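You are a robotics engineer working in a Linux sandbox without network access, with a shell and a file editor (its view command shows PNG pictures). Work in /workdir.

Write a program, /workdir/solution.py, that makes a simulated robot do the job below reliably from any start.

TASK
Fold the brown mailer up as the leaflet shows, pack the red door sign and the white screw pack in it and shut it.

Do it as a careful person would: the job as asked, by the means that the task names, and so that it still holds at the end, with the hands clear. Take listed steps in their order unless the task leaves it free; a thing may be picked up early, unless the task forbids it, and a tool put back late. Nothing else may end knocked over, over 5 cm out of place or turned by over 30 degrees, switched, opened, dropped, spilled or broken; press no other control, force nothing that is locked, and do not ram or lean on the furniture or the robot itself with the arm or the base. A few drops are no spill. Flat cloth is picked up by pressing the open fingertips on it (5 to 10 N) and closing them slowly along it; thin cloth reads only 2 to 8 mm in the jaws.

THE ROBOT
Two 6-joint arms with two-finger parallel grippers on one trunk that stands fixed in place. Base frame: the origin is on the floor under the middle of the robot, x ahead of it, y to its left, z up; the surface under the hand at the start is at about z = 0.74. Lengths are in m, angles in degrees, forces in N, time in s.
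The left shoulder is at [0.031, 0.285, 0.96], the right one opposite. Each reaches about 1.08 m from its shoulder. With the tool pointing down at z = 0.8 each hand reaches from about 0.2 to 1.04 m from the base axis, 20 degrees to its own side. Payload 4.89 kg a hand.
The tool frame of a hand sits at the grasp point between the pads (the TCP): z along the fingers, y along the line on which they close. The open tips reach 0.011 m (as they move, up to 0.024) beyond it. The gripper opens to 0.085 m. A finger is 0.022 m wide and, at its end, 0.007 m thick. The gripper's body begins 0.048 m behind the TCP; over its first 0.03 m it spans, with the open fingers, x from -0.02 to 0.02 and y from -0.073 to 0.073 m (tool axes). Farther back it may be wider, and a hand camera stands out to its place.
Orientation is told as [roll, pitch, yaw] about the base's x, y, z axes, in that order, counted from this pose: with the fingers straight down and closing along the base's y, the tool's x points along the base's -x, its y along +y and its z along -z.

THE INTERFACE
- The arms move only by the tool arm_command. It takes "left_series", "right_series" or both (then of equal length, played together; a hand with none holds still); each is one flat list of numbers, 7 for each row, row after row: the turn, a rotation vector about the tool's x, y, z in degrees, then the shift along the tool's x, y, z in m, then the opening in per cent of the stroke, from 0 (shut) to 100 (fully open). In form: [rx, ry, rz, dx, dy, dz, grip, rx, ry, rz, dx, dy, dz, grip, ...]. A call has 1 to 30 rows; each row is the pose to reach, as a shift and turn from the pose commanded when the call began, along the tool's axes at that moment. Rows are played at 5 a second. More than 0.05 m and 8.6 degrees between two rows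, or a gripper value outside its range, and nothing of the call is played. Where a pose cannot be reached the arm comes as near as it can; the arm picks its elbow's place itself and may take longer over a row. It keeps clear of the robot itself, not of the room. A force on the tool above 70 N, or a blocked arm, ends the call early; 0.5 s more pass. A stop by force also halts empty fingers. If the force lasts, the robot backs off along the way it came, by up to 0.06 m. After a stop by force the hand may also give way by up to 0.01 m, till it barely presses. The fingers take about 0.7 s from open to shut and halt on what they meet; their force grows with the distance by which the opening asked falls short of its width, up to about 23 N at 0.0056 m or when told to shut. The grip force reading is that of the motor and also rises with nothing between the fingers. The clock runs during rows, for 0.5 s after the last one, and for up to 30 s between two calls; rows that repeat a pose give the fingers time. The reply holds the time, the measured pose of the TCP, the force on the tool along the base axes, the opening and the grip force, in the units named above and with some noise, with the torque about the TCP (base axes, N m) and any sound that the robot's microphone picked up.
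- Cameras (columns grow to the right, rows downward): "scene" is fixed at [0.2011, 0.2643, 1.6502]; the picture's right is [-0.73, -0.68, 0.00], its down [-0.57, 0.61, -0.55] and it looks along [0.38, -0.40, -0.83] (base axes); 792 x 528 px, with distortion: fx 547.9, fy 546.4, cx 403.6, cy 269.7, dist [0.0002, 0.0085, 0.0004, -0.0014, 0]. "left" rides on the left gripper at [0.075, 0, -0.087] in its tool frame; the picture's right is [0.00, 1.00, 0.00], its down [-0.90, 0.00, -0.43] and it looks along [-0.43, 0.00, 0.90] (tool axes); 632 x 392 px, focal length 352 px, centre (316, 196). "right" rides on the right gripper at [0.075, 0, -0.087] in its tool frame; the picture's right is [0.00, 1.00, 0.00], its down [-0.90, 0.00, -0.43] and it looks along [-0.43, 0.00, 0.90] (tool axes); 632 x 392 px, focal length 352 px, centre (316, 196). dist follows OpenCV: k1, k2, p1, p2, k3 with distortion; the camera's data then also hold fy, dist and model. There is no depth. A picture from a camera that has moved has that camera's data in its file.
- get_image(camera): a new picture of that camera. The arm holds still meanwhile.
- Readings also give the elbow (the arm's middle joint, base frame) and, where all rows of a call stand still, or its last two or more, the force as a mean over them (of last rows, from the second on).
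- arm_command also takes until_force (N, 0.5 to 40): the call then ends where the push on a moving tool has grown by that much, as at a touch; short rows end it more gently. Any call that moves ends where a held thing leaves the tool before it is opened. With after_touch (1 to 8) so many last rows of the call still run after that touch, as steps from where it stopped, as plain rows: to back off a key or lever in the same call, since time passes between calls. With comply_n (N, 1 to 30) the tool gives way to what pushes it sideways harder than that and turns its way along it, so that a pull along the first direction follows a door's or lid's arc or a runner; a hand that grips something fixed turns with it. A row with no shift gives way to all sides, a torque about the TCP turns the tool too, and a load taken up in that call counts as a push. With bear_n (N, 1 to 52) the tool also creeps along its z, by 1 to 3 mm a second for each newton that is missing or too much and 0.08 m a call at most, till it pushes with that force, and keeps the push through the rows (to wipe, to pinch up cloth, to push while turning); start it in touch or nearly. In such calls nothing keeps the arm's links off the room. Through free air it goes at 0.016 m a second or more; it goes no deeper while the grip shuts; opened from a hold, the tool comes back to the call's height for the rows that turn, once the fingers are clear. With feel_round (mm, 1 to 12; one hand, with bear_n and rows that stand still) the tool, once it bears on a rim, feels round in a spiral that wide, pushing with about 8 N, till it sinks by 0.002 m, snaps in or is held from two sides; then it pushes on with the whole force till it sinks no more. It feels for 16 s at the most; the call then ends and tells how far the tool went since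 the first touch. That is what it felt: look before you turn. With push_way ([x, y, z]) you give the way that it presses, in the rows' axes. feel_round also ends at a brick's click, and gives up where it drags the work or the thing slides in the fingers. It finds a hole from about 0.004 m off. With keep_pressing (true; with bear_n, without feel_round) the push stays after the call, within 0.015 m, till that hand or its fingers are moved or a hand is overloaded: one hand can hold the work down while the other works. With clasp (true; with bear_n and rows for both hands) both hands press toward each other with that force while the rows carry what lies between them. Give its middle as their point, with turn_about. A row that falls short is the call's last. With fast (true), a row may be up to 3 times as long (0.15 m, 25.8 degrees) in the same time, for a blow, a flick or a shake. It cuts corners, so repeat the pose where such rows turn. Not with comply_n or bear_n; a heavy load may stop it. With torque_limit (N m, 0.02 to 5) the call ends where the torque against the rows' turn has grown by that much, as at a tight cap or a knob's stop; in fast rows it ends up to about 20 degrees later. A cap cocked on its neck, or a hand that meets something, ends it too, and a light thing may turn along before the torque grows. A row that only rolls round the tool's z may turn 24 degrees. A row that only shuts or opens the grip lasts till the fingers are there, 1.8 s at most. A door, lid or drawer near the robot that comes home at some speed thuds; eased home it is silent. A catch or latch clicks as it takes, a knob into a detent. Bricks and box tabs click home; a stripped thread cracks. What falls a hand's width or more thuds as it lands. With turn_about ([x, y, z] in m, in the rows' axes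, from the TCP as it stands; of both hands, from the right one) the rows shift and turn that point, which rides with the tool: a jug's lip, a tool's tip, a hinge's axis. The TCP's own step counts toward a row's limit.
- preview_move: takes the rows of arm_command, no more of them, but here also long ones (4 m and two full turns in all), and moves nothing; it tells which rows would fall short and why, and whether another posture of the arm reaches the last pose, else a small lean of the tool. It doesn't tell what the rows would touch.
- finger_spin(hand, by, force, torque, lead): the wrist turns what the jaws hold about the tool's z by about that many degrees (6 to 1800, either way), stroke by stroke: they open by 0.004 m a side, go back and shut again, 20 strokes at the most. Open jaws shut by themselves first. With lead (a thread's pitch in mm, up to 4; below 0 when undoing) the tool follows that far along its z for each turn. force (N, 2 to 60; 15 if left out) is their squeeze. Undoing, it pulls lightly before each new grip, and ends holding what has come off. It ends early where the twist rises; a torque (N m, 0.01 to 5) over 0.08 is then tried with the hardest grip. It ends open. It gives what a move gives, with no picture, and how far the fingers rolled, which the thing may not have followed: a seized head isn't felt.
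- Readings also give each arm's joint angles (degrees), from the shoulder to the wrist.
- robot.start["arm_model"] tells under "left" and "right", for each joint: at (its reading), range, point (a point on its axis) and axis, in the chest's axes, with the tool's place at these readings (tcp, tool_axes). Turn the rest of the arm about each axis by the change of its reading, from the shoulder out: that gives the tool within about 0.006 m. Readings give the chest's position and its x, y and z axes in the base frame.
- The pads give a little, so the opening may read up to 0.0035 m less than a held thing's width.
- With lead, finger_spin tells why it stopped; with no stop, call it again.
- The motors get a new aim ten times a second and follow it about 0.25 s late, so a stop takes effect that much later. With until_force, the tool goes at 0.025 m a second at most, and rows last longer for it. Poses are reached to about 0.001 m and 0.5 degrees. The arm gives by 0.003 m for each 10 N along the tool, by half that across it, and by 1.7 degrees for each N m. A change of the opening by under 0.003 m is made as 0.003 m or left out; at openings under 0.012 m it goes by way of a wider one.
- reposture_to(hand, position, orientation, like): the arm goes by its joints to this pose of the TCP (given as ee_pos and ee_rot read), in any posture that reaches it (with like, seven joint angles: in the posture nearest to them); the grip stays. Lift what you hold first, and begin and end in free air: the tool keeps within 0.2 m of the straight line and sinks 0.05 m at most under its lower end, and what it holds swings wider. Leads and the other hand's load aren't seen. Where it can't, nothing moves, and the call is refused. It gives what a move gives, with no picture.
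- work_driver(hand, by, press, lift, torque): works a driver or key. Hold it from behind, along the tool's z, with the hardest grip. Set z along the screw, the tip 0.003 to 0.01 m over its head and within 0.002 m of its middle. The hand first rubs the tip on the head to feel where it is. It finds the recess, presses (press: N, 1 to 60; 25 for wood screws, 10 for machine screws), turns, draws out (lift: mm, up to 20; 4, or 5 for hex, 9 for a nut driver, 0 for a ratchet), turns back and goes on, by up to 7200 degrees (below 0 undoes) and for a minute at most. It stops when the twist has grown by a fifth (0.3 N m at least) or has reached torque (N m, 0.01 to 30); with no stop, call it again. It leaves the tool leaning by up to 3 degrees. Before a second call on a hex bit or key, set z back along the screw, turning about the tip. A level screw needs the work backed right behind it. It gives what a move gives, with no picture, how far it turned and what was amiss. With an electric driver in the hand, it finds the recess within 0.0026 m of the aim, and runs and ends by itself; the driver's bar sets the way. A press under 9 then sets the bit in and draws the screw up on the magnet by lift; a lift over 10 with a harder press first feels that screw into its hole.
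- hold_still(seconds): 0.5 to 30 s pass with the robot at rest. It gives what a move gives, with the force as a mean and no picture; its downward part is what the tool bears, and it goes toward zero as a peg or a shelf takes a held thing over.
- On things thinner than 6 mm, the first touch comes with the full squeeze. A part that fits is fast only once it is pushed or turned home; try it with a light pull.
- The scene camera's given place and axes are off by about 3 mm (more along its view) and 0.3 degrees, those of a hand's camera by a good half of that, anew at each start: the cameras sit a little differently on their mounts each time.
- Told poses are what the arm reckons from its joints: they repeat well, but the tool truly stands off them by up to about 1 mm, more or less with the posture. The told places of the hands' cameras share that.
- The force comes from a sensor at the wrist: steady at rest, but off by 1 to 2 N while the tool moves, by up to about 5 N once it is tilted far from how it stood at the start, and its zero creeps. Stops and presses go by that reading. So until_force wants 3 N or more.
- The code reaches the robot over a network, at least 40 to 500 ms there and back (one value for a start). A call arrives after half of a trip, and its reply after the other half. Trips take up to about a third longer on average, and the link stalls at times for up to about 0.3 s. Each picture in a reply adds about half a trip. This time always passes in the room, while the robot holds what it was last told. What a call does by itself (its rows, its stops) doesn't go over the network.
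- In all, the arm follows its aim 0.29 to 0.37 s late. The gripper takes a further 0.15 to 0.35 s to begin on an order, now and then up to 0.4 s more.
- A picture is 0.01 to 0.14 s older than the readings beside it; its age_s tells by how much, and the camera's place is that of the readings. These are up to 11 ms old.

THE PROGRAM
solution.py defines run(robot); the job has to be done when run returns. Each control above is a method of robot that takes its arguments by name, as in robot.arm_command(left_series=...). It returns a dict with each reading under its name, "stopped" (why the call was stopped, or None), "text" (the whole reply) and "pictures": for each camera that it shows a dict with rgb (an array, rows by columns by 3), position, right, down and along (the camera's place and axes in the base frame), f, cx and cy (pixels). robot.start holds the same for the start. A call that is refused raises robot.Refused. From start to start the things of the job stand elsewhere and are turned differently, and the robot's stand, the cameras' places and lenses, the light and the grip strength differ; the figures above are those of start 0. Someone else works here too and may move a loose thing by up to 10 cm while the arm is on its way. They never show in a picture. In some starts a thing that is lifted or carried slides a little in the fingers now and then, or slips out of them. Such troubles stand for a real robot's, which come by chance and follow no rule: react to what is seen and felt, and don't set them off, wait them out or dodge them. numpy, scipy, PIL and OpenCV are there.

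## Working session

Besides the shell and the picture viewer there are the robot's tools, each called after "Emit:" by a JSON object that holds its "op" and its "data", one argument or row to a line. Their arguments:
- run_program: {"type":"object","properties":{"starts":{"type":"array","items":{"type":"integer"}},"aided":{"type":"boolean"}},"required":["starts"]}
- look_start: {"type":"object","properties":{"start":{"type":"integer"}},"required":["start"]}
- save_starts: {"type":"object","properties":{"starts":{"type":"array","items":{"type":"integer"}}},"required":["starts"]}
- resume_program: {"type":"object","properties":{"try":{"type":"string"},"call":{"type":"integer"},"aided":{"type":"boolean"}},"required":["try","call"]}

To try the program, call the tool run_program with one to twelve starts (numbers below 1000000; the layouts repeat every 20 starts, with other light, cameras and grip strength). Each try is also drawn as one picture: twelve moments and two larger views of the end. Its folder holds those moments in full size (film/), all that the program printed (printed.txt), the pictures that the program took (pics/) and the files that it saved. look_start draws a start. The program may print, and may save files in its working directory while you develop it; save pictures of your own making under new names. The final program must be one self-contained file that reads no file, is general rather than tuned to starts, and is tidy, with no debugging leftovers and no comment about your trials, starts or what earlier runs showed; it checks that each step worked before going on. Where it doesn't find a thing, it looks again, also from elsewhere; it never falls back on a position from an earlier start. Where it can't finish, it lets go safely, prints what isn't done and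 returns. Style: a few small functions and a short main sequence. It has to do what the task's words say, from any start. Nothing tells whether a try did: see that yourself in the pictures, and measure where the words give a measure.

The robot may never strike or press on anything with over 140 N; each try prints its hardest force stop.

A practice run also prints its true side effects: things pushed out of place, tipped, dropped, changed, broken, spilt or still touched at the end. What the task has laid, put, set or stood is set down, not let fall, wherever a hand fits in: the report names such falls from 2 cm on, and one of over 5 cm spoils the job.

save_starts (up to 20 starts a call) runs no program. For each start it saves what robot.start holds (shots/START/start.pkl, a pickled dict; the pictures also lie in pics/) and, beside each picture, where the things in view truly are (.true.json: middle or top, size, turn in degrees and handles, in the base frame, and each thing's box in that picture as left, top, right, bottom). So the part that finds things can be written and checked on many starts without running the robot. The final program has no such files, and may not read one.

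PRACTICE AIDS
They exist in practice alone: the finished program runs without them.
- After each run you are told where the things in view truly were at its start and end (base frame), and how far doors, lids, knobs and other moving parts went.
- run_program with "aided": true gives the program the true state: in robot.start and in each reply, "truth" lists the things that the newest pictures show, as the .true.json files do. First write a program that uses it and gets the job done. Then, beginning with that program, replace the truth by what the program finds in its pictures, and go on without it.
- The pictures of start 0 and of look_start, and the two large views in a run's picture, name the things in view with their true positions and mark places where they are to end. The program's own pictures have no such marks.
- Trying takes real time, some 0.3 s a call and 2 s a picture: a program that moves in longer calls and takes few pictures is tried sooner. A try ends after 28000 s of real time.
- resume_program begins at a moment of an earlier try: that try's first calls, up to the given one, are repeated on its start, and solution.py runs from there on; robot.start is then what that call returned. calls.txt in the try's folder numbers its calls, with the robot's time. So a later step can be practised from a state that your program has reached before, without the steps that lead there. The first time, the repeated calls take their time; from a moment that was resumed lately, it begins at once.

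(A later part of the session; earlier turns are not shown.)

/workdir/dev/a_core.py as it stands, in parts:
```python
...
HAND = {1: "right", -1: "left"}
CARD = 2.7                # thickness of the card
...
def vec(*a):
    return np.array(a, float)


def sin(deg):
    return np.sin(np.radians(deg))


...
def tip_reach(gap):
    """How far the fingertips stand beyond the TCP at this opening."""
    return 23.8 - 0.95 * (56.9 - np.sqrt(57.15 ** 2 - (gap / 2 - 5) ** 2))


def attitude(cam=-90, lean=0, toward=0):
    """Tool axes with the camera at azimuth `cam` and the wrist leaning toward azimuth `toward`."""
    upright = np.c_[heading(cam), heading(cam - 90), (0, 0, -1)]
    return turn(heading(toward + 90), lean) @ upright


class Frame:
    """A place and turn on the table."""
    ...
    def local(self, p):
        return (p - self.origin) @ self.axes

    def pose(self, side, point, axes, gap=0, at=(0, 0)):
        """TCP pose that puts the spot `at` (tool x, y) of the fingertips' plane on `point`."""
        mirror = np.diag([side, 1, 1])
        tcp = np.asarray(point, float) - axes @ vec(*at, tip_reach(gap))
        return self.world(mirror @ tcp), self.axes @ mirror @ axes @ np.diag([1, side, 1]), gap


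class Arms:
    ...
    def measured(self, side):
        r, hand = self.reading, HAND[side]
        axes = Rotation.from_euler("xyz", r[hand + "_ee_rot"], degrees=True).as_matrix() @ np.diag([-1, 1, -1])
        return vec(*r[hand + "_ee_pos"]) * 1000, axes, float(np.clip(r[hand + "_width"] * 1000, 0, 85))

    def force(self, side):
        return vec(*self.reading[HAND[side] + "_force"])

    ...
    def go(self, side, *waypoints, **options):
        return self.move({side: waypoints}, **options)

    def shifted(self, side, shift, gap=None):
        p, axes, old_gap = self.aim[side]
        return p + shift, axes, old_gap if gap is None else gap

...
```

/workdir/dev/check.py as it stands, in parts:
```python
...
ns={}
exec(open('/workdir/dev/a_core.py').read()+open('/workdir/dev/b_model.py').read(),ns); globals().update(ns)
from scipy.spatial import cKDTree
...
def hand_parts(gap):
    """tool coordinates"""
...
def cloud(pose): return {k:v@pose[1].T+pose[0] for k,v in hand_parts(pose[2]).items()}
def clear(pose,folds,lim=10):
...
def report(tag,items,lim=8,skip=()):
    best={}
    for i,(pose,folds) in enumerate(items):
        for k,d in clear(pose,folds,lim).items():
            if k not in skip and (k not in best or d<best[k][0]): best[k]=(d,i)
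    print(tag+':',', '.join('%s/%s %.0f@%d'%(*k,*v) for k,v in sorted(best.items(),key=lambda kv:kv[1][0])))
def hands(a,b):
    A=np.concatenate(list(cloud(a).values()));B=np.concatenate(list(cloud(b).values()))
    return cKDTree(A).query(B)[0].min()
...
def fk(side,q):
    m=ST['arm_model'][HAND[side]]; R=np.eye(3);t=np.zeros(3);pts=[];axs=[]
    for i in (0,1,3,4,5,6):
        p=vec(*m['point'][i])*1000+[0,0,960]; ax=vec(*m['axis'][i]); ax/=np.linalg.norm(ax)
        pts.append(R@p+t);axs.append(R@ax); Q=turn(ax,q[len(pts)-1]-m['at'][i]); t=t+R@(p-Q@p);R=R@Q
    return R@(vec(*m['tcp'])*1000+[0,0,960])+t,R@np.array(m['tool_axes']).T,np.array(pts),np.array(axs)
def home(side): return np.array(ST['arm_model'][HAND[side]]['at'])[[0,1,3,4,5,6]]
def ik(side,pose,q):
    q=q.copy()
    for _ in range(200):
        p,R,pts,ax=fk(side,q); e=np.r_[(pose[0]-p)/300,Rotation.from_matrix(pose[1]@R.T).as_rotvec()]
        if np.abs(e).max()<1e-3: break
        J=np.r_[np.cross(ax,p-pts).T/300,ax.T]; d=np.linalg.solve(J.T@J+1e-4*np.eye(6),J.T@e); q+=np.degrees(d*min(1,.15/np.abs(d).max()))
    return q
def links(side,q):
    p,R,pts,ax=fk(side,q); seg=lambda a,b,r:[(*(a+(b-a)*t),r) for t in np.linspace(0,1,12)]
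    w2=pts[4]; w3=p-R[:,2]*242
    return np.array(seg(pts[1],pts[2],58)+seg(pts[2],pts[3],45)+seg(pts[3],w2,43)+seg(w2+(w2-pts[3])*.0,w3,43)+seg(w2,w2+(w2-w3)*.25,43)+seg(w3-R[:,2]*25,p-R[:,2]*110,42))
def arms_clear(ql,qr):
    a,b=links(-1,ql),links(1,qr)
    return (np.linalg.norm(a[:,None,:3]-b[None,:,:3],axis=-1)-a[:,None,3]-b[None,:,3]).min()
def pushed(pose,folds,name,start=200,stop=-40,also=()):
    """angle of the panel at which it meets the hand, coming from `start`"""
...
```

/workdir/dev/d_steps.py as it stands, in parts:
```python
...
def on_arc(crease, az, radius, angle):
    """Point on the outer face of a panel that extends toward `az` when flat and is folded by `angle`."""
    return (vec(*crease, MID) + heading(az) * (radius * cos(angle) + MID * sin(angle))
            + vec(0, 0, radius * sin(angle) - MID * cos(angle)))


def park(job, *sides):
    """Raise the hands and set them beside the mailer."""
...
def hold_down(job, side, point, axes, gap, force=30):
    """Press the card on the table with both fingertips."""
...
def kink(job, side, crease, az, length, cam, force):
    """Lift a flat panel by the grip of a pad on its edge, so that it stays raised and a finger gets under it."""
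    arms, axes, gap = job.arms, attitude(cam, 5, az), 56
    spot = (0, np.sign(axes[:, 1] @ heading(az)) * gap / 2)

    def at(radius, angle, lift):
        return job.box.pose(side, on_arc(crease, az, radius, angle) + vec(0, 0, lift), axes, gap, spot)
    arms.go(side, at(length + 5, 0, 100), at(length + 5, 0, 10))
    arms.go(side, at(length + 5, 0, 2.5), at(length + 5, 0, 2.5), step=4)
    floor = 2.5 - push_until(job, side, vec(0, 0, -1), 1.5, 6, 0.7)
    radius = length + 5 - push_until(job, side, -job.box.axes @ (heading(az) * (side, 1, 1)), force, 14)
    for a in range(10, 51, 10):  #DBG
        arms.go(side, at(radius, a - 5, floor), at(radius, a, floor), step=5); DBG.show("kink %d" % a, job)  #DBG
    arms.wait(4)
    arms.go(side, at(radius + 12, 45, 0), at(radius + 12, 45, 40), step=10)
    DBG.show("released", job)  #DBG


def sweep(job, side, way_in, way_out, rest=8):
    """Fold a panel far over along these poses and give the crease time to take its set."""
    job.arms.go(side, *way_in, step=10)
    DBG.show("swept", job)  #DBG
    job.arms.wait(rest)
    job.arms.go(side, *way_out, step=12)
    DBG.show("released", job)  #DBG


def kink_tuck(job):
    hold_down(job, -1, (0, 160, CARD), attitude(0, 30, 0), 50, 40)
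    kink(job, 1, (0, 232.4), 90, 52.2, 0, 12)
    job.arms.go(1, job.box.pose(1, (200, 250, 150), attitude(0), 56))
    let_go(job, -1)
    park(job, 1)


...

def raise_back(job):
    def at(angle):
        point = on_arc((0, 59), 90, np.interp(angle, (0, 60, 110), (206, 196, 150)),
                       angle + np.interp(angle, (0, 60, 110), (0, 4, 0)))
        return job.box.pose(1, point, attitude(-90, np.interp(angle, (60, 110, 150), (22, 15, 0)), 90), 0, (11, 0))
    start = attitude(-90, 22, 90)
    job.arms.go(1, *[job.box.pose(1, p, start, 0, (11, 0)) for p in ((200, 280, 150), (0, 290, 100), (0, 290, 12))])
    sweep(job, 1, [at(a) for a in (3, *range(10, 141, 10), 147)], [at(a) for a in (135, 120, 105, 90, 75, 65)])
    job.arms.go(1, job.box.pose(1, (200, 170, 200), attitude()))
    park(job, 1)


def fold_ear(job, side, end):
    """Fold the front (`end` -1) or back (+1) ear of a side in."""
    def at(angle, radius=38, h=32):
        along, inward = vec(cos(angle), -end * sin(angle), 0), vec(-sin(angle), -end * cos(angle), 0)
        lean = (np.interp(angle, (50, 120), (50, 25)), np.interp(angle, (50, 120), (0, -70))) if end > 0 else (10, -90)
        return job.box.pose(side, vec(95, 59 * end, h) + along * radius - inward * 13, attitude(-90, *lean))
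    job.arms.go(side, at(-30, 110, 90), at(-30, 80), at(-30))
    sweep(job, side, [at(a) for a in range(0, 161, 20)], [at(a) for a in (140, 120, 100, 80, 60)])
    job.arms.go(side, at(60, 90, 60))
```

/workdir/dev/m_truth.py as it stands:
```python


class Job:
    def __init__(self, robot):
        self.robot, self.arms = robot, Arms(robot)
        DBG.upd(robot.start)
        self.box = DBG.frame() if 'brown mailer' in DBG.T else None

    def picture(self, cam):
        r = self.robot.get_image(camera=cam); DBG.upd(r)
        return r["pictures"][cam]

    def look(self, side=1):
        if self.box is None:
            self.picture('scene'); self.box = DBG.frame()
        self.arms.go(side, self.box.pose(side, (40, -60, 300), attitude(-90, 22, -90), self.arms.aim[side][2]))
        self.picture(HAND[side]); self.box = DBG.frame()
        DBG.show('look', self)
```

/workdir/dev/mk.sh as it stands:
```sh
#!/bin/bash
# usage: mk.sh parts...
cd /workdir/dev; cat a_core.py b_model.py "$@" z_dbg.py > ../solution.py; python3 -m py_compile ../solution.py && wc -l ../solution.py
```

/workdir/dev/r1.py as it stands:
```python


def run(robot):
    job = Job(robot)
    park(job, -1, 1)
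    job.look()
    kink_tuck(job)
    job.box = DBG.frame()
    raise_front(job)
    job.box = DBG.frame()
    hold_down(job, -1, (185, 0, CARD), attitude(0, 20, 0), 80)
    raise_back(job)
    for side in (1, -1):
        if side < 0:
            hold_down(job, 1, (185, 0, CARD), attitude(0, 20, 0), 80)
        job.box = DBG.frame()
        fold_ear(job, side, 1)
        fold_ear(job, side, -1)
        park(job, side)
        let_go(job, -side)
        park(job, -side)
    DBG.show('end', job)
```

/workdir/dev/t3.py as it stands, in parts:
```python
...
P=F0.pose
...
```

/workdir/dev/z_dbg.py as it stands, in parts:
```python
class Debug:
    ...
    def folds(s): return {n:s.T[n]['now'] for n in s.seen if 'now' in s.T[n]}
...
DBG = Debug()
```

Emit:
{"op": "run_program", "data": {
  "starts": [3],
  "aided": true
}}

```text
start 3: the program crashed; ended at 33 s after 24 calls; force stops 0; side effects: mailer lid is still touched; picture: runs/016_start3/film.png
truly, at the start (base frame, m): brown mailer middle [0.486, -0.084, 0.741], turned -88.0 degrees; red door sign middle [0.502, 0.289, 0.748], turned 66.0 degrees; brown mailer inside top [0.49, -0.084, 0.743], turned -88.0 degrees; white screw pack middle [0.503, -0.363, 0.748], turned -127.0 degrees; brown mailer right inner wall middle [0.491, -0.278, 0.741], turned to 0.0 degrees (shut 90.0, open 0.0); brown mailer right wall top middle [0.491, -0.245, 0.741], turned to 0.0 degrees (shut 90.0, open 0.0); brown mailer left lid wing middle [0.66, 0.029, 0.741], turned to 0.0 degrees (shut 90.0, open 0.0); brown mailer right outer wall middle [0.49, -0.212, 0.741], turned to -0.0 degrees (shut 90.0, open 0.0); brown mailer right back ear middle [0.577, -0.203, 0.741], turned to 0.0 degrees (shut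 90.0, open 0.0); brown mailer left back ear middle [0.57, 0.039, 0.741], turned to 0.0 degrees (shut 90.0, open 0.0); brown mailer left inner wall middle [0.481, 0.109, 0.741], turned to 0.0 degrees (shut 90.0, open 0.0); brown mailer right front ear middle [0.402, -0.208, 0.741], turned to -0.0 degrees (shut 90.0, open 0.0); brown mailer right lid wing middle [0.666, -0.188, 0.741], turned to 0.0 degrees (shut 90.0, open 0.0); brown mailer left wall top middle [0.482, 0.076, 0.741], turned to 0.0 degrees (shut 90.0, open 0.0); brown mailer left outer wall middle [0.483, 0.044, 0.741], turned to -0.0 degrees (shut 90.0, open 0.0); orange t-shirt middle [0.647, -0.69, 0.775], its own corners (two of the hem, then the upper outer ends) [[0.567, -0.685, 0.742], [0.642, -0.667, 0.741], [0.664, -0.788, 0.741], [0.587, -0.617, 0.743]], the middle of its top edge [0.739, -0.742, 0.742], 17% lying open
truly, at the end (base frame, m): brown mailer middle [0.486, -0.084, 0.742], turned -88.0 degrees; red door sign middle [0.502, 0.289, 0.748], turned 66.0 degrees; brown mailer inside top [0.49, -0.084, 0.743], turned -88.0 degrees; white screw pack middle [0.503, -0.363, 0.748], turned -127.0 degrees; brown mailer tuck flap middle [0.745, -0.077, 0.741], turned to 0.2 degrees (shut 90.0, open 0.0); brown mailer lid middle [0.662, -0.079, 0.741], turned to 0.1 degrees (shut 90.0, open 0.0); brown mailer back wall middle [0.575, -0.082, 0.741], turned to -0.1 degrees (shut 90.0, open 0.0); brown mailer left lid wing middle [0.66, 0.029, 0.742], turned to 0.5 degrees (shut 90.0, open 0.0); brown mailer right lid wing middle [0.666, -0.188, 0.742], turned to 0.6 degrees (shut 90.0, open 0.0); brown mailer left back ear middle [0.57, 0.039, 0.742], turned to 0.2 degrees (shut 90.0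, open 0.0); brown mailer right back ear middle [0.577, -0.203, 0.742], turned to 0.2 degrees (shut 90.0, open 0.0); mailer leaflet middle [0.942, -0.066, 0.873], turned -90.0 degrees; brown mailer left outer wall middle [0.482, 0.044, 0.742], turned to -0.0 degrees (shut 90.0, open 0.0); brown mailer right outer wall middle [0.49, -0.212, 0.742], turned to 0.0 degrees (shut 90.0, open 0.0); brown mailer left wall top middle [0.482, 0.076, 0.742], turned to 0.0 degrees (shut 90.0, open 0.0); brown mailer right wall top middle [0.491, -0.245, 0.742], turned to -0.0 degrees (shut 90.0, open 0.0)
truly, parts that move: brown mailer right inner wall turns from 90 (shut) to 0 (open) degrees: 0 at the start, 0 to 0 on the way, 0 at the end; brown mailer right wall top turns from 90 (shut) to 0 (open) degrees: 0 at the start, 0 to 0 on the way, -0 at the end; brown mailer left lid wing turns from 90 (shut) to 0 (open) degrees: 0 at the start, 0 to 0.5 on the way, 0.5 at the end; brown mailer right outer wall turns from 90 (shut) to 0 (open) degrees: -0 at the start, -0 to -0 on the way, 0 at the end; brown mailer right back ear turns from 90 (shut) to 0 (open) degrees: 0 at the start, 0 to 0.2 on the way, 0.2 at the end; brown mailer left back ear turns from 90 (shut) to 0 (open) degrees: 0 at the start, 0 to 0.2 on the way, 0.2 at the end; brown mailer left inner wall turns from 90 (shut) to 0 (open) degrees: 0 at the start, 0 to 0 on the way, 0 at the end; brown mailer right front ear turns from 90 (shut) to 0 (open) degrees: -0 at the start, -0 to -0 on the way, -0 at the end
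look t5 L[-260, -40, 200] F[-0.4, 0.6, -0.1] g85 R[40, -60, 300] F[0.5, 1.6, -0.3] g85 | d[0.0, 0.0] 0.0 tilt0 
hold t11 L[10, 161, 8] F[-1.6, -3.9, 31.4] g52 R[41, -61, 301] F[0.6, 1.8, -0.2] g85 | d[0.1, 0.1] 0.0 tilt0 
Traceback (most recent call last):
  File "solution.py", line 327, in run
    kink_tuck(job)
    ~~~~~~~~~^^^^^
  File "solution.py", line 262, in kink_tuck
    kink(job, 1, (0, 232.4), 90, 52.2, 0, 12)
    ~~~~^^^^^^^^^^^^^^^^^^^^^^^^^^^^^^^^^^^^^
  File "solution.py", line 243, in kink
    radius = length + 5 - push_until(job, side, -job.box.axes @ (heading(az) * (side, 1, 1)), force, 14)
                          ~~~~~~~~~~^^^^^^^^^^^^^^^^^^^^^^^^^^^^^^^^^^^^^^^^^^^^^^^^^^^^^^^^^^^^^^^^^^^^
  File "solution.py", line 230, in push_until
    raise Failed("nothing was felt where the card should be")
<run_path>.Failed: nothing was felt where the card should be
```

```bash
cd /workdir; cat runs/016_start3/printed.txt | head -24 | cut -c1-170
```

```text
look t5 L[-260, -40, 200] F[-0.4, 0.6, -0.1] g85 R[40, -60, 300] F[0.5, 1.6, -0.3] g85 | d[0.0, 0.0] 0.0 tilt0 
hold t11 L[10, 161, 8] F[-1.6, -3.9, 31.4] g52 R[41, -61, 301] F[0.6, 1.8, -0.2] g85 | d[0.1, 0.1] 0.0 tilt0 
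Traceback (most recent call last):
  File "solution.py", line 327, in run
    kink_tuck(job)
    ~~~~~~~~~^^^^^
  File "solution.py", line 262, in kink_tuck
    kink(job, 1, (0, 232.4), 90, 52.2, 0, 12)
    ~~~~^^^^^^^^^^^^^^^^^^^^^^^^^^^^^^^^^^^^^
  File "solution.py", line 243, in kink
    radius = length + 5 - push_until(job, side, -job.box.axes @ (heading(az) * (side, 1, 1)), force, 14)
                          ~~~~~~~~~~^^^^^^^^^^^^^^^^^^^^^^^^^^^^^^^^^^^^^^^^^^^^^^^^^^^^^^^^^^^^^^^^^^^^
  File "solution.py", line 230, in push_until
    raise Failed("nothing was felt where the card should be")
<run_path>.Failed: nothing was felt where the card should be
```

```bash
cd /workdir; cat runs/016_start3/calls.txt | tr '\n' ';'; ls -la --time-style=full-iso runs/016_start3 runs/016_start3/film runs/016_start3/pics | cut -c30-; cat runs/015_start3/calls.txt | tr '\n' ';'
```

```text
1 2.4 s arm_command;2 4.6 s arm_command;3 4.8 s get_image;4 8.7 s arm_command;5 10.7 s arm_command;6 14.6 s arm_command;7 16.0 s arm_command;8 17.0 s arm_command;9 18.0 s arm_command;10 19.0 s arm_command;11 20.0 s arm_command;12 21.0 s arm_command;13 22.1 s arm_command;14 23.1 s arm_command;15 24.1 s arm_command;16 25.1 s arm_command;17 26.1 s arm_command;18 27.1 s arm_command;19 28.1 s arm_command;20 29.2 s arm_command;21 30.2 s arm_command;22 31.2 s arm_command;23 32.2 s arm_command;24 33.2 s arm_command;

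4096 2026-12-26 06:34:29.655873494 +0000 .
4096 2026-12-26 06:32:51.283877912 +0000 ..
 513 1970-01-01 00:00:00.000000000 +0000 calls.txt
4096 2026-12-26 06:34:29.647873495 +0000 film
1861 1970-01-01 00:00:00.000000000 +0000 film.png
4096 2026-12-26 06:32:59.547141302 +0000 pics
1107 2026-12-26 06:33:59.963874828 +0000 printed.txt
6987 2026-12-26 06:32:51.288496475 +0000 solution.py



96 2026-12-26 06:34:29.647873495 +0000 .
96 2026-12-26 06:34:29.655873494 +0000 ..
99 1970-01-01 00:00:00.000000000 +0000 00_0s.png
32 1970-01-01 00:00:00.000000000 +0000 01_9s.png
32 1970-01-01 00:00:00.000000000 +0000 02_9s.png
80 1970-01-01 00:00:00.000000000 +0000 03_15s.png
80 1970-01-01 00:00:00.000000000 +0000 04_15s.png
46 1970-01-01 00:00:00.000000000 +0000 05_20s.png
46 1970-01-01 00:00:00.000000000 +0000 06_20s.png
45 1970-01-01 00:00:00.000000000 +0000 07_25s.png
45 1970-01-01 00:00:00.000000000 +0000 08_25s.png
29 1970-01-01 00:00:00.000000000 +0000 09_30s.png
29 1970-01-01 00:00:00.000000000 +0000 10_30s.png
49 1970-01-01 00:00:00.000000000 +0000 11_33s.png



96 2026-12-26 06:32:59.547141302 +0000 .
96 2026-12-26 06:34:29.655873494 +0000 ..
97 1970-01-01 00:00:00.000000000 +0000 000_left.json
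62 1970-01-01 00:00:00.000000000 +0000 000_left.png
96 1970-01-01 00:00:00.000000000 +0000 000_right.json
25 1970-01-01 00:00:00.000000000 +0000 000_right.png
72 1970-01-01 00:00:00.000000000 +0000 000_scene.json
93 1970-01-01 00:00:00.000000000 +0000 000_scene.png
00 1970-01-01 00:00:00.000000000 +0000 003_right.json
90 1970-01-01 00:00:00.000000000 +0000 003_right.png
1 2.4 s arm_command;2 4.6 s arm_command;3 4.8 s get_image;4 8.3 s arm_command;5 10.5 s arm_command;6 14.3 s arm_command;7 15.8 s arm_command;8 17.6 s arm_command;9 18.6 s arm_command;10 19.7 s arm_command;11 20.7 s arm_command;12 21.7 s arm_command;13 22.7 s arm_command;14 23.7 s arm_command;15 24.7 s arm_command;16 25.7 s arm_command;17 26.8 s arm_command;18 27.8 s arm_command;19 28.8 s arm_command;20 29.8 s arm_command;21 30.8 s arm_command;22 31.8 s arm_command;23 32.9 s arm_command;24 33.9 s arm_command;25 34.9 s arm_command;26 35.9 s arm_command;27 36.9 s arm_command;28 38.1 s arm_command;
```

View /workdir/runs/016_start3/film/11_33s.png

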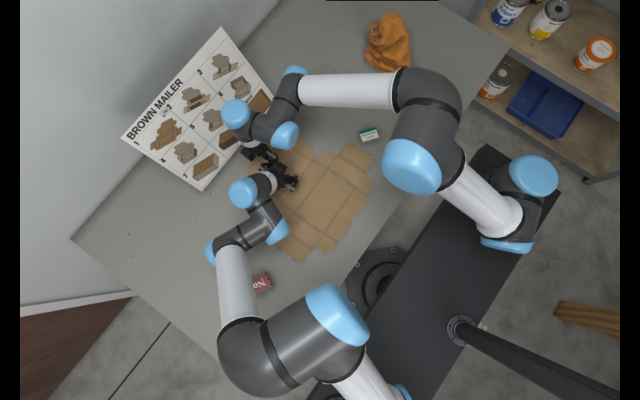

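```bash
cd /workdir/dev; cat > r2.py <<'EOF'


def run(robot):
    job = Job(robot); arms = job.arms
    job.picture('right'); job.box = Frame(486.4, -84.4, 740, -88.0)
    axes = attitude(0, 5, 90); gap = 56; spot = (0, -28)
    def sh():
        p, R, g = arms.measured(1); print(job.box.local(p + R @ vec(*spot, tip_reach(gap))).round(1), (arms.force(1) @ job.box.axes).round(1), 'g%.1f' % g, np.round(arms.reading['right_ee_rot'],1))
    sh()
    for h in (1.5, 0.5, -0.5, -1.5):
        arms.go(1, job.box.pose(1, (0, 289.6, h), axes, gap, spot)); sh()
    for v in (287, 285, 284, 283, 282, 281, 280, 279):
        arms.go(1, job.box.pose(1, (0, v, -1.0), axes, gap, spot)); sh()
    job.picture('right')
EOF
./mk.sh d_steps.py m_truth.py r2.py
```

```text
379 ../solution.py
```

Emit:
{"op": "resume_program", "data": {
  "try": "016_start3",
  "call": 7,
  "aided": true
}}

```text
start 3: the program ran to its end; ended at 29 s after 14 calls; force stops 0; side effects: mailer lid is still touched; picture: runs/017_start3/film.png
truly, at the start (base frame, m): brown mailer middle [0.486, -0.084, 0.741], turned -88.0 degrees; red door sign middle [0.502, 0.289, 0.748], turned 66.0 degrees; brown mailer inside top [0.49, -0.084, 0.743], turned -88.0 degrees; white screw pack middle [0.503, -0.363, 0.748], turned -127.0 degrees; brown mailer right inner wall middle [0.491, -0.278, 0.741], turned to 0.0 degrees (shut 90.0, open 0.0); brown mailer right wall top middle [0.491, -0.245, 0.741], turned to 0.0 degrees (shut 90.0, open 0.0); brown mailer left lid wing middle [0.66, 0.029, 0.741], turned to 0.0 degrees (shut 90.0, open 0.0); brown mailer right outer wall middle [0.49, -0.212, 0.741], turned to -0.0 degrees (shut 90.0, open 0.0); brown mailer right back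 ear middle [0.577, -0.203, 0.741], turned to 0.0 degrees (shut 90.0, open 0.0); brown mailer left back ear middle [0.57, 0.039, 0.741], turned to 0.0 degrees (shut 90.0, open 0.0); brown mailer left inner wall middle [0.481, 0.109, 0.741], turned to 0.0 degrees (shut 90.0, open 0.0); brown mailer right front ear middle [0.402, -0.208, 0.741], turned to -0.0 degrees (shut 90.0, open 0.0); brown mailer right lid wing middle [0.666, -0.188, 0.741], turned to 0.0 degrees (shut 90.0, open 0.0); brown mailer left wall top middle [0.482, 0.076, 0.741], turned to 0.0 degrees (shut 90.0, open 0.0); brown mailer left outer wall middle [0.483, 0.044, 0.741], turned to -0.0 degrees (shut 90.0, open 0.0); orange t-shirt middle [0.647, -0.69, 0.775], its own corners (two of the hem, then the upper outer ends) [[0.567, -0.685, 0.742], [0.642, -0.667, 0.741], [0.664, -0.788, 0.741], [0.587, -0.617, 0.743]], the middle of its top edge [0.739, -0.742, 0.742], 17% lying open
truly, at the end (base frame, m): brown mailer middle [0.486, -0.084, 0.742], turned -88.0 degrees; red door sign middle [0.502, 0.289, 0.748], turned 66.0 degrees; brown mailer inside top [0.49, -0.084, 0.743], turned -88.0 degrees; white screw pack middle [0.503, -0.363, 0.748], turned -127.0 degrees; brown mailer tuck flap middle [0.745, -0.077, 0.741], turned to 0.2 degrees (shut 90.0, open 0.0); brown mailer lid middle [0.661, -0.079, 0.741], turned to 0.1 degrees (shut 90.0, open 0.0); brown mailer back wall middle [0.575, -0.082, 0.741], turned to -0.1 degrees (shut 90.0, open 0.0); brown mailer left lid wing middle [0.659, 0.029, 0.742], turned to 0.6 degrees (shut 90.0, open 0.0); brown mailer right lid wing middle [0.666, -0.188, 0.742], turned to 0.7 degrees (shut 90.0, open 0.0); brown mailer left back ear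 middle [0.57, 0.039, 0.742], turned to 0.2 degrees (shut 90.0, open 0.0); brown mailer right back ear middle [0.577, -0.203, 0.742], turned to 0.2 degrees (shut 90.0, open 0.0); mailer leaflet middle [0.942, -0.066, 0.873], turned -90.0 degrees; brown mailer left outer wall middle [0.482, 0.044, 0.742], turned to -0.0 degrees (shut 90.0, open 0.0); brown mailer right outer wall middle [0.49, -0.212, 0.742], turned to 0.0 degrees (shut 90.0, open 0.0); brown mailer left wall top middle [0.481, 0.076, 0.742], turned to 0.0 degrees (shut 90.0, open 0.0); brown mailer right wall top middle [0.491, -0.245, 0.742], turned to 0.0 degrees (shut 90.0, open 0.0)
truly, parts that move: brown mailer right inner wall turns from 90 (shut) to 0 (open) degrees: 0 at the start, 0 to 0 on the way, 0 at the end; brown mailer right wall top turns from 90 (shut) to 0 (open) degrees: 0 at the start, 0 to 0 on the way, 0 at the end; brown mailer left lid wing turns from 90 (shut) to 0 (open) degrees: 0 at the start, 0 to 0.6 on the way, 0.6 at the end; brown mailer right outer wall turns from 90 (shut) to 0 (open) degrees: -0 at the start, -0 to -0 on the way, 0 at the end; brown mailer right back ear turns from 90 (shut) to 0 (open) degrees: 0 at the start, 0 to 0.2 on the way, 0.2 at the end; brown mailer left back ear turns from 90 (shut) to 0 (open) degrees: 0 at the start, 0 to 0.2 on the way, 0.2 at the end; brown mailer left inner wall turns from 90 (shut) to 0 (open) degrees: 0 at the start, 0 to 0 on the way, 0 at the end; brown mailer right front ear turns from 90 (shut) to 0 (open) degrees: -0 at the start, -0 to -0 on the way, -0 at the end
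[  3.5 289.7   9.3] [ 5.6  2.4 15.7] g56.4 [ 6.1 -0.7 92. ]
[  2.1 291.1   8.6] [13.8  3.4 29.2] g57.2 [ 5.8 -0.5 92.5]
[  2.  290.9   8.4] [11.8  3.8 30.3] g57.2 [ 5.9 -0.6 92.4]
[  1.8 291.3   8. ] [13.1  1.7 32.2] g57.7 [ 6.  -0.6 92.5]
[  1.9 291.2   7.6] [12.4  2.4 34.1] g57.7 [ 6.2 -0.7 92.5]
[  2.2 289.7   8. ] [12.8  8.1 32.6] g56.7 [ 6.2 -0.7 92.3]
[  2.5 288.7   7.6] [13.4 10.5 31. ] g56.4 [ 6.2 -0.7 92.3]
[  2.9 288.1   7.7] [12.9 11.  30. ] g56.4 [ 6.1 -0.6 92.3]
[  2.7 287.6   7.5] [13.8 12.6 30.3] g55.9 [ 6.1 -0.7 92.3]
[  2.7 287.2   7.5] [14.4 13.7 30.1] g55.9 [ 6.1 -0.7 92.3]
[  3.3 285.5   7.2] [14.  13.2 29.2] g55.9 [ 6.1 -0.7 92.3]
[  2.9 285.2   7.2] [16.  14.4 29.6] g55.9 [ 6.1 -0.7 92.4]
[  3.4 283.8   6.8] [14.5 15.4 29. ] g55.9 [ 6.1 -0.7 92.4]
```

```bash
cd /workdir/dev; cat > dry.py <<'EOF'
"""dry run: plays step functions against a mock, reports clearances per move"""
from check import *
import check,inspect
class _D:
    def show(s,*a,**k): pass
    def reply(s,*a): pass
    def upd(s,*a): pass
ns['DBG']=_D()
def load(*files):
    for f in files: exec(compile(open('/workdir/dev/'+f).read(),f,'exec'),ns)
    globals().update(ns)
_cache={}
def pts(g):
    g=int(round(g/4)*4)
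    if g not in _cache: _cache[g]=hand_parts(g)
    return _cache[g]
check.cloud=lambda pose:{k:v@pose[1].T+pose[0] for k,v in pts(pose[2]).items()}
class MockArms(Arms):
    def __init__(s,job):
        s.job=job; s.q={sd:home(sd) for sd in HAND}; s.aim={sd:(*fk(sd,s.q[sd])[:2],85.) for sd in HAND}; s.t=0; s.n=0; s.reading={'text':'','stopped':None}; s.quiet=False
    def measured(s,side): return s.aim[side]
    def force(s,side): s.n+=1; return vec(0,0,100*s.n)
    def wait(s,t): s.t+=t
    def move(s,paths,step=40,**o):
        rows=s.rows(paths,step); n=len(rows[next(iter(rows))]); s.t+=n*.2+.8*(1+(n-1)//30); J=s.job; f=J.box
        best={}; 
        def upd(k,v,i):
            if k not in best or v<best[k][0]: best[k]=(v,i)
        for i in range(n):
            for sd in rows: s.aim[sd]=rows[sd][i]; s.q[sd]=ik(sd,s.aim[sd],s.q[sd])
            if s.quiet: continue
            loc={sd:(f.local(s.aim[sd][0]),f.axes.T@s.aim[sd][1],s.aim[sd][2]) for sd in HAND}
            for sd in loc:
                low=min(v[:,2].min() for v in check.cloud(loc[sd]).values())
                if low<0: loc[sd]=(loc[sd][0]-vec(0,0,low),*loc[sd][1:])
            if np.linalg.norm(loc[1][0]-loc[-1][0])<330: upd('HANDS',hands(loc[1],loc[-1])-8,i)
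            upd('ARMS',arms_clear(s.q[-1],s.q[1])-15,i)
            for sd in rows:
                L=links(sd,s.q[sd]); upd('LOW'+HAND[sd][0],(L[:,2]-L[:,3]).min()-740-25,i)
                e=np.linalg.norm(fk(sd,s.q[sd])[0]-s.aim[sd][0]); upd('REACH',8-e*4,i)
                upd('ROLL'+HAND[sd][0],158-abs(s.q[sd][5]),i); upd('ELBOW'+HAND[sd][0],162-s.q[sd][2],i); upd('W2',abs(sin(s.q[sd][4]))*60-8,i)
                for k,d in clear(loc[sd],J.folds,6).items():
                    if k[0]=='table' and k[1] in('pad','holder') or k[0] in J.moving: continue
                    upd(HAND[sd][0]+':%s/%s'%k,d,i)
        bad=['%s %.0f@%d/%d'%(k,*v,n) for k,v in best.items() if v[0]<6]
        if bad:
            st=[x for x in inspect.stack()[1:5] if x.filename.endswith('.py') and x.function not in('go','<module>')]
            print('  ','<'.join('%s:%d'%(x.function,x.lineno) for x in st[:2]),'; '.join(bad))
class MockJob:
    def __init__(s,x=470,y=0,yaw=-90):
        s.box=Frame(x,y,740,yaw); s.folds={}; s.moving=(); s.arms=MockArms(s)
    def look(s,*a,**k): pass
    def do(s,fn,*a,moving=(),then={}):
        t=s.arms.t; s.moving=moving; print(fn.__name__,*[x for x in a if isinstance(x,(int,str))]); fn(s,*a); s.folds.update(then); s.moving=()
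        print('      [%.0f s]'%(s.arms.t-t))
def fake_push(job,side,way,force,reach,step=1.0):
    d=3 if way[2]<-.5 else 5
    job.arms.go(side,job.arms.shifted(side,way*d)); job.arms.t+=4; return d
EOF
cat > t5.py <<'EOF'
import dry; from dry import *
load('d_steps.py'); from dry import *
ns['push_until']=fake_push
J=MockJob()
J.do(park,-1,1)
J.do(kink_tuck,moving=('tuck',),then={'tuck':27})
J.do(raise_front,moving=('front','left front ear','right front ear'),then={'front':88})
J.do(hold_down,-1,(185,0,CARD),attitude(0,20,0),80)
J.do(raise_back,moving=('back','lid','tuck','left back ear','right back ear','left wing','right wing'),then={'back':86})
for s in (1,-1):
    if s<0: J.do(hold_down,1,(185,0,CARD),attitude(0,20,0),80)
    for e,n in ((1,'back'),(-1,'front')):
        n='%s %s ear'%(HAND[s],n); J.do(fold_ear,s,e,moving=(n,),then={n:88})
    J.do(park,s); J.do(let_go,-s); J.do(park,-s)
print(J.arms.t)
EOF
time python3 t5.py
```

```text
park -1 1
      [2 s]
kink_tuck
   kink:56<kink_tuck:78 HANDS -7@14/15
   kink:57<kink_tuck:78 HANDS -7@0/3
   fake_push:58<kink:58 HANDS -7@0/1
   fake_push:58<kink:59 HANDS -7@0/1
   kink:61<kink_tuck:78 HANDS -7@0/2
   kink:61<kink_tuck:78 HANDS -8@1/2
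   kink:61<kink_tuck:78 HANDS -7@1/2
   kink:61<kink_tuck:78 HANDS -8@1/2
   kink:61<kink_tuck:78 HANDS -8@1/2
   kink:63<kink_tuck:78 HANDS -8@2/6
      [40 s]
raise_front
      [57 s]
hold_down -1 80
      [4 s]
raise_back
   raise_back:104<do:54 REACH -20@14/18
      [34 s]
fold_ear 1 1
      [20 s]
fold_ear 1 -1
      [19 s]
park 1
      [2 s]
let_go -1
      [2 s]
park -1
      [4 s]
hold_down 1 80
      [6 s]
fold_ear -1 1
      [20 s]
fold_ear -1 -1
      [19 s]
park -1
      [2 s]
let_go 1
      [2 s]
park 1
      [4 s]
237.60000000000002
real	0m11.973s
user	0m11.913s
sys	0m0.112s
```

```bash
cd /workdir/dev; cat > t6.py <<'EOF'
from t3 import *
def sw(t):
    return (on_arc((66,59),90,200,t)+vec(0,11,-np.interp(t,[70,110],[14,-3])),attitude(-90,50,0),0,(0,0))
ts=[5.5,10,20,40,60,80,100,120,140,150,155]; seq=[sw(t) for t in ts]
for tk in (20,28,36):
  F={'front':88,'tuck':tk,'lid':6}
  got=[pushed(P(1,*a),F,'back',int(t)+12,also=('lid','tuck')) for a,t in zip(seq,ts)]; print(got)
  report('  ',[(P(1,*a),{**F,'back':(g or 0)+1}) for a,g in zip(seq,got)],8)
print(seq[0][0])
for u in (100,90,80,70,66): print(u,pushed(P(1,(u,269,6.5),attitude(-90,50,0)),{'tuck':27},'back',20,also=('lid','tuck')))
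EOF
python3 t6.py
```

```text
[9, 6, 15, 34, 53, 73, 93, 113, 133, 143, 148]
  : table/holder -1@0, tuck/holder 1@10, tuck/pad 1@6, tuck/link 1@0, table/pad 2@0, lid/pad 7@10
[0, 4, 13, 32, 51, 73, 92, 112, 132, 142, 148]
  : table/holder -1@0, tuck/pad 0@4, tuck/holder 0@2, table/pad 2@0, lid/pad 7@10
[-2, 2, 11, 31, 50, 72, 91, 110, 131, 141, 147]
  : table/holder -1@0, tuck/pad 0@2, tuck/holder 1@9, table/pad 2@0, lid/pad 7@10
[ 66.  269.2   5.2]
100 None
90 None
80 2
70 4
66 5
```

```bash
cd /workdir/dev; python3 - <<'EOF'
s=open('d_steps.py').read()
a=s.index("def raise_back"); b=s.index("def fold_ear")
s=s[:a]+'''def raise_back(job):
    """Get under the tuck flap from the side and fold the back wall far over by it."""
    def at(angle, u=62):
        point = on_arc((u, 59), 90, np.interp(angle, (5, 40), (206, 200)), angle)
        return job.box.pose(1, point + vec(0, 11, np.interp(angle, (70, 110), (-12, 3))), attitude(-90, 45, 0))
    job.arms.go(1, at(30, 170), at(5.2, 110))
    sweep(job, 1, [at(a) for a in (5.2, *range(15, 146, 10), 153)], [at(a) for a in (140, 125, 110, 95, 80, 70)], 16)
    job.arms.go(1, at(70, 200))
    park(job, 1)


'''+s[b:]
s=s.replace("def sweep(job, side, way_in, way_out, rest=8):","def sweep(job, side, way_in, way_out, step=10):").replace("*way_in, step=10)","*way_in, step=step)").replace("job.arms.wait(rest)","job.arms.wait(6)").replace("*way_out, step=12)","*way_out, step=1.5 * step)")
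s=s.replace("hold_down(job, -1, (0, 160, CARD), attitude(0, 30, 0), 50, 40)","hold_down(job, -1, (10, 135, CARD), attitude(-20, 35, -20), 50, 42)")
s=s.replace('''    for a in range(10, 51, 10):  #DBG
        arms.go(side, at(radius, a - 5, floor), at(radius, a, floor), step=5); DBG.show("kink %d" % a, job)  #DBG
    arms.wait(4)
    arms.go(side, at(radius + 12, 45, 0), at(radius + 12, 45, 40), step=10)''','''    DBG.show("edge", job)  #DBG
    arms.go(side, *[at(radius, angle, floor) for angle in (*range(4, 61, 4), *[60] * 8)])
    DBG.show("kinked", job)  #DBG
    arms.go(side, at(radius + 12, 55, 0), at(radius + 12, 55, 40), step=10)''')
open('d_steps.py','w').write(s)
EOF
python3 t5.py | grep -v '^ *\[' ; ./mk.sh d_steps.py m_truth.py r1.py
```

```text
park -1 1
kink_tuck
raise_front
hold_down -1 80
raise_back
fold_ear 1 1
fold_ear 1 -1
park 1
let_go -1
park -1
hold_down 1 80
fold_ear -1 1
fold_ear -1 -1
park -1
let_go 1
park 1
207.0
386 ../solution.py
```

Emit:
{"op": "run_program", "data": {
  "starts": [3],
  "aided": true
}}

```text
start 3: the program ran to its end; ended at 232 s after 92 calls; force stops 0; side effects: none; picture: runs/018_start3/film.png
truly, at the start (base frame, m): brown mailer middle [0.486, -0.084, 0.741], turned -88.0 degrees; red door sign middle [0.502, 0.289, 0.748], turned 66.0 degrees; brown mailer inside top [0.49, -0.084, 0.743], turned -88.0 degrees; white screw pack middle [0.503, -0.363, 0.748], turned -127.0 degrees; brown mailer right inner wall middle [0.491, -0.278, 0.741], turned to 0.0 degrees (shut 90.0, open 0.0); brown mailer right wall top middle [0.491, -0.245, 0.741], turned to 0.0 degrees (shut 90.0, open 0.0); brown mailer left lid wing middle [0.66, 0.029, 0.741], turned to 0.0 degrees (shut 90.0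, open 0.0); brown mailer right outer wall middle [0.49, -0.212, 0.741], turned to -0.0 degrees (shut 90.0, open 0.0); brown mailer right back ear middle [0.577, -0.203, 0.741], turned to 0.0 degrees (shut 90.0, open 0.0); brown mailer left back ear middle [0.57, 0.039, 0.741], turned to 0.0 degrees (shut 90.0, open 0.0); brown mailer left inner wall middle [0.481, 0.109, 0.741], turned to 0.0 degrees (shut 90.0, open 0.0); brown mailer right front ear middle [0.402, -0.208, 0.741], turned to -0.0 degrees (shut 90.0, open 0.0); brown mailer right lid wing middle [0.666, -0.188, 0.741], turned to 0.0 degrees (shut 90.0, open 0.0); brown mailer left wall top middle [0.482, 0.076, 0.741], turned to 0.0 degrees (shut 90.0, open 0.0); brown mailer left outer wall middle [0.483, 0.044, 0.741], turned to -0.0 degrees (shut 90.0, open 0.0); orange t-shirt middle [0.647, -0.69, 0.775], its own corners (two of the hem, then the upper outer ends) [[0.567, -0.685, 0.742], [0.642, -0.667, 0.741], [0.664, -0.788, 0.741], [0.587, -0.617, 0.743]], the middle of its top edge [0.739, -0.742, 0.742], 17% lying open
truly, at the end (base frame, m): brown mailer middle [0.51, -0.102, 0.742], turned -83.0 degrees; red door sign middle [0.502, 0.289, 0.748], turned 66.0 degrees; brown mailer inside top [0.514, -0.101, 0.743], turned -83.0 degrees; white screw pack middle [0.503, -0.364, 0.748], turned -127.0 degrees; brown mailer right inner wall middle [0.533, -0.293, 0.742], turned to 0.2 degrees (shut 90.0, open 0.0); brown mailer right wall top middle [0.529, -0.261, 0.742], turned to -0.2 degrees (shut 90.0, open 0.0); brown mailer right front ear middle [0.482, -0.197, 0.774], turned to 97.7 degrees (shut 90.0, open 0.0); brown mailer right outer wall middle [0.525, -0.229, 0.742], turned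 to 0.0 degrees (shut 90.0, open 0.0); brown mailer left inner wall middle [0.486, 0.09, 0.742], turned to 0.7 degrees (shut 90.0, open 0.0); brown mailer left wall top middle [0.49, 0.058, 0.742], turned to -0.8 degrees (shut 90.0, open 0.0); brown mailer left front ear middle [0.458, -0.007, 0.774], turned to 78.8 degrees (shut 90.0, open 0.0); brown mailer right back ear middle [0.611, -0.211, 0.742], turned to 0.5 degrees (shut 90.0, open 0.0); brown mailer left outer wall middle [0.494, 0.025, 0.742], turned to 0.1 degrees (shut 90.0, open 0.0); brown mailer front wall middle [0.445, -0.11, 0.77], turned to 78.4 degrees (shut 90.0, open 0.0); brown mailer left back ear middle [0.581, 0.029, 0.742], turned to 1.0 degrees (shut 90.0, open 0.0); brown mailer right lid wing middle [0.698, -0.188, 0.742], turned to 0.5 degrees (shut 90.0, open 0.0)
truly, parts that move: brown mailer right inner wall turns from 90 (shut) to 0 (open) degrees: 0 at the start, 0 to 0.9 on the way, 0.2 at the end; brown mailer right wall top turns from 90 (shut) to 0 (open) degrees: 0 at the start, -0.2 to 1.2 on the way, -0.2 at the end; brown mailer left lid wing turns from 90 (shut) to 0 (open) degrees: 0 at the start, 0 to 1.4 on the way, 1.3 at the end; brown mailer right outer wall turns from 90 (shut) to 0 (open) degrees: -0 at the start, -0.1 to 0.2 on the way, 0 at the end; brown mailer right back ear turns from 90 (shut) to 0 (open) degrees: 0 at the start, 0 to 0.6 on the way, 0.5 at the end; brown mailer left back ear turns from 90 (shut) to 0 (open) degrees: 0 at the start, 0 to 1.1 on the way, 1 at the end; brown mailer left inner wall turns from 90 (shut) to 0 (open) degrees: 0 at the start, 0 to 1 on the way, 0.7 at the end; brown mailer right front ear turns from 90 (shut)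 to 0 (open) degrees: -0 at the start, -36.2 to 166.3 on the way, 97.7 at the end
1, 0.1] -0.0 tilt0 
edge t71 L[32, 29, 8] F[-3.1, -3.9, 36.4] g31 R[25, -88, 3] F[-0.3, -11.9, 4.5] g57 | d[0.0, 0.9] -0.1 tilt0 
kinked t77 L[32, 29, 9] F[-2.9, -2.2, 35.7] g31 R[26, -63, 50] F[0.2, -11.3, 8.8] g57 | d[0.2, 1.4] -0.0 tilt0 front=54
released t79 L[32, 29, 9] F[-3.4, -2.3, 36.1] g31 R[26, -70, 96] F[0.0, 0.6, -0.4] g55 | d[0.2, 1.5] 0.0 tilt0 front=26
swept t87 L[32, 29, 9] F[-2.6, -2.6, 35.8] g31 R[24, -33, 23] F[-0.8, -12.3, 16.2] g0 | d[0.2, 1.8] -0.0 tilt0 front=145 lfe=-19 rfe=-19
released t96 L[32, 29, 9] F[-1.9, -1.9, 35.8] g31 R[26, -85, 37] F[0.1, 2.2, -0.9] g0 | d[0.4, 2.1] 0.2 tilt0 front=87 lfe=-17 rfe=-17
hold t107 L[-174, 1, 6] F[1.3, -2.8, 27.0] g84 R[260, -42, 200] F[-0.6, 0.5, 0.3] g0 | d[0.0, 0.1] 0.0 tilt0 front=87 lfe=-17 rfe=-17
swept t121 L[-176, -1, 6] F[-4.4, -5.6, 26.8] g84 R[63, -107, 95] F[-1.0, 0.6, 0.4] g0 | d[-4.1, 6.1] 2.8 tilt0 front=87 lfe=-17 rfe=-17
released t132 L[-176, -1, 6] F[-3.6, -5.4, 27.2] g84 R[62, 139, 176] F[-1.2, 0.1, 1.1] g0 | d[-3.7, 6.2] 2.8 tilt0 front=87 lfe=-17
swept t144 L[-172, 1, 6] F[-3.8, -5.2, 26.7] g84 R[64, 34, 32] F[0.9, 1.5, -0.3] g0 | d[-0.1, 0.1] 0.0 tilt0 front=87 lfe=-17 rfe=-17
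released t153 L[-172, 1, 6] F[-3.5, -5.1, 27.7] g84 R[126, 32, 32] F[-1.2, 0.6, 0.4] g0 | d[-0.1, 0.5] 0.0 tilt0 lfe=-17 rfe=-17
swept t162 L[-172, 1, 6] F[-3.4, -5.0, 26.1] g84 R[64, -33, 32] F[1.3, 1.7, 0.5] g0 | d[-1.9, 9.2] 2.3 tilt0 front=75 lfe=-17 rfe=166
released t170 L[-172, 1, 6] F[-3.6, -4.8, 25.6] g84 R[125, -32, 32] F[0.5, 1.1, 0.4] g0 | d[-1.9, 9.3] 2.3 tilt0 front=75 lfe=-17 rfe=98
hold t185 L[-260, -41, 200] F[-0.2, 0.4, 0.2] g85 R[175, 2, 5] F[-6.3, -0.0, 24.7] g83 | d[-1.9, 9.1] 2.3 tilt0 front=75 lfe=-17 rfe=98
swept t194 L[-64, 35, 32] F[0.9, -1.2, -0.7] g0 R[176, -14, 5] F[-5.8, 0.5, 23.9] g83 | d[0.1, 0.0] -0.0 tilt0 front=75 lfe=-17 rfe=98
released t204 L[-125, 33, 32] F[-0.2, -1.8, 0.1] g0 R[176, -14, 5] F[-5.9, 0.6, 24.4] g83 | d[0.2, 0.1] -0.1 tilt0 lfe=-17 rfe=98
   ! ['stopped in row 15 (right hand): the held thing left the tool; the commanded pose is now the measured one']
swept t215 L[-63, -34, 32] F[-1.0, 0.6, 0.5] g0 R[178, -15, 4] F[0.7, 0.5, 6.2] g81 | d[24.5, 4.4] 0.3 tilt0 front=78 lfe=136 rfe=98
released t223 L[-125, -32, 31] F[0.3, -0.2, -1.1] g0 R[178, -15, 4] F[1.3, 0.5, 5.7] g81 | d[24.5, 4.3] 0.4 tilt0 front=78 lfe=79 rfe=98
end t232 L[-259, -40, 200] F[-0.2, -0.1, -0.8] g0 R[260, -40, 198] F[0.6, 0.7, 0.7] g84 | d[24.4, 4.4] 0.3 tilt0 front=78 lfe=79 rfe=98
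```

```bash
cd /workdir; cat runs/018_start3/printed.txt | head -14 | cut -c1-170
```

```text
look t5 L[-260, -40, 200] F[-0.4, 0.6, -0.1] g85 R[40, -60, 300] F[0.5, 1.6, -0.3] g85 | d[0.0, 0.0] 0.0 tilt0 
hold t10 L[-1, 139, 9] F[-2.7, -5.3, 33.5] g52 R[40, -61, 301] F[0.6, 1.4, -0.1] g85 | d[0.1, 0.1] 0.0 tilt0 
edge t31 L[-1, 139, 9] F[-2.9, -5.0, 33.8] g52 R[0, 257, 3] F[-1.4, 11.9, 0.7] g57 | d[0.2, 0.1] 0.1 tilt0 
kinked t36 L[-1, 139, 9] F[-2.5, -4.2, 33.1] g52 R[0, 233, 46] F[-0.6, 7.4, 4.2] g56 | d[0.2, 0.1] 0.1 tilt0 tuck=57
released t38 L[-1, 139, 9] F[-2.4, -3.9, 32.7] g52 R[0, 240, 92] F[-0.6, 0.6, 0.6] g55 | d[0.2, 0.1] 0.1 tilt0 tuck=28
hold t51 L[32, 28, 9] F[-3.6, -8.1, 37.1] g32 R[260, -40, 200] F[0.0, 0.8, 0.4] g55 | d[-0.1, 0.1] -0.0 tilt0 
edge t71 L[32, 29, 8] F[-3.1, -3.9, 36.4] g31 R[25, -88, 3] F[-0.3, -11.9, 4.5] g57 | d[0.0, 0.9] -0.1 tilt0 
kinked t77 L[32, 29, 9] F[-2.9, -2.2, 35.7] g31 R[26, -63, 50] F[0.2, -11.3, 8.8] g57 | d[0.2, 1.4] -0.0 tilt0 front=54
released t79 L[32, 29, 9] F[-3.4, -2.3, 36.1] g31 R[26, -70, 96] F[0.0, 0.6, -0.4] g55 | d[0.2, 1.5] 0.0 tilt0 front=26
swept t87 L[32, 29, 9] F[-2.6, -2.6, 35.8] g31 R[24, -33, 23] F[-0.8, -12.3, 16.2] g0 | d[0.2, 1.8] -0.0 tilt0 front=145 lfe=-19 rfe=-19
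released t96 L[32, 29, 9] F[-1.9, -1.9, 35.8] g31 R[26, -85, 37] F[0.1, 2.2, -0.9] g0 | d[0.4, 2.1] 0.2 tilt0 front=87 lfe=-17 rfe=-17
hold t107 L[-174, 1, 6] F[1.3, -2.8, 27.0] g84 R[260, -42, 200] F[-0.6, 0.5, 0.3] g0 | d[0.0, 0.1] 0.0 tilt0 front=87 lfe=-17 rfe=-17
swept t121 L[-176, -1, 6] F[-4.4, -5.6, 26.8] g84 R[63, -107, 95] F[-1.0, 0.6, 0.4] g0 | d[-4.1, 6.1] 2.8 tilt0 front=87 lfe=-17 rfe=-17
released t132 L[-176, -1, 6] F[-3.6, -5.4, 27.2] g84 R[62, 139, 176] F[-1.2, 0.1, 1.1] g0 | d[-3.7, 6.2] 2.8 tilt0 front=87 lfe=-17
```

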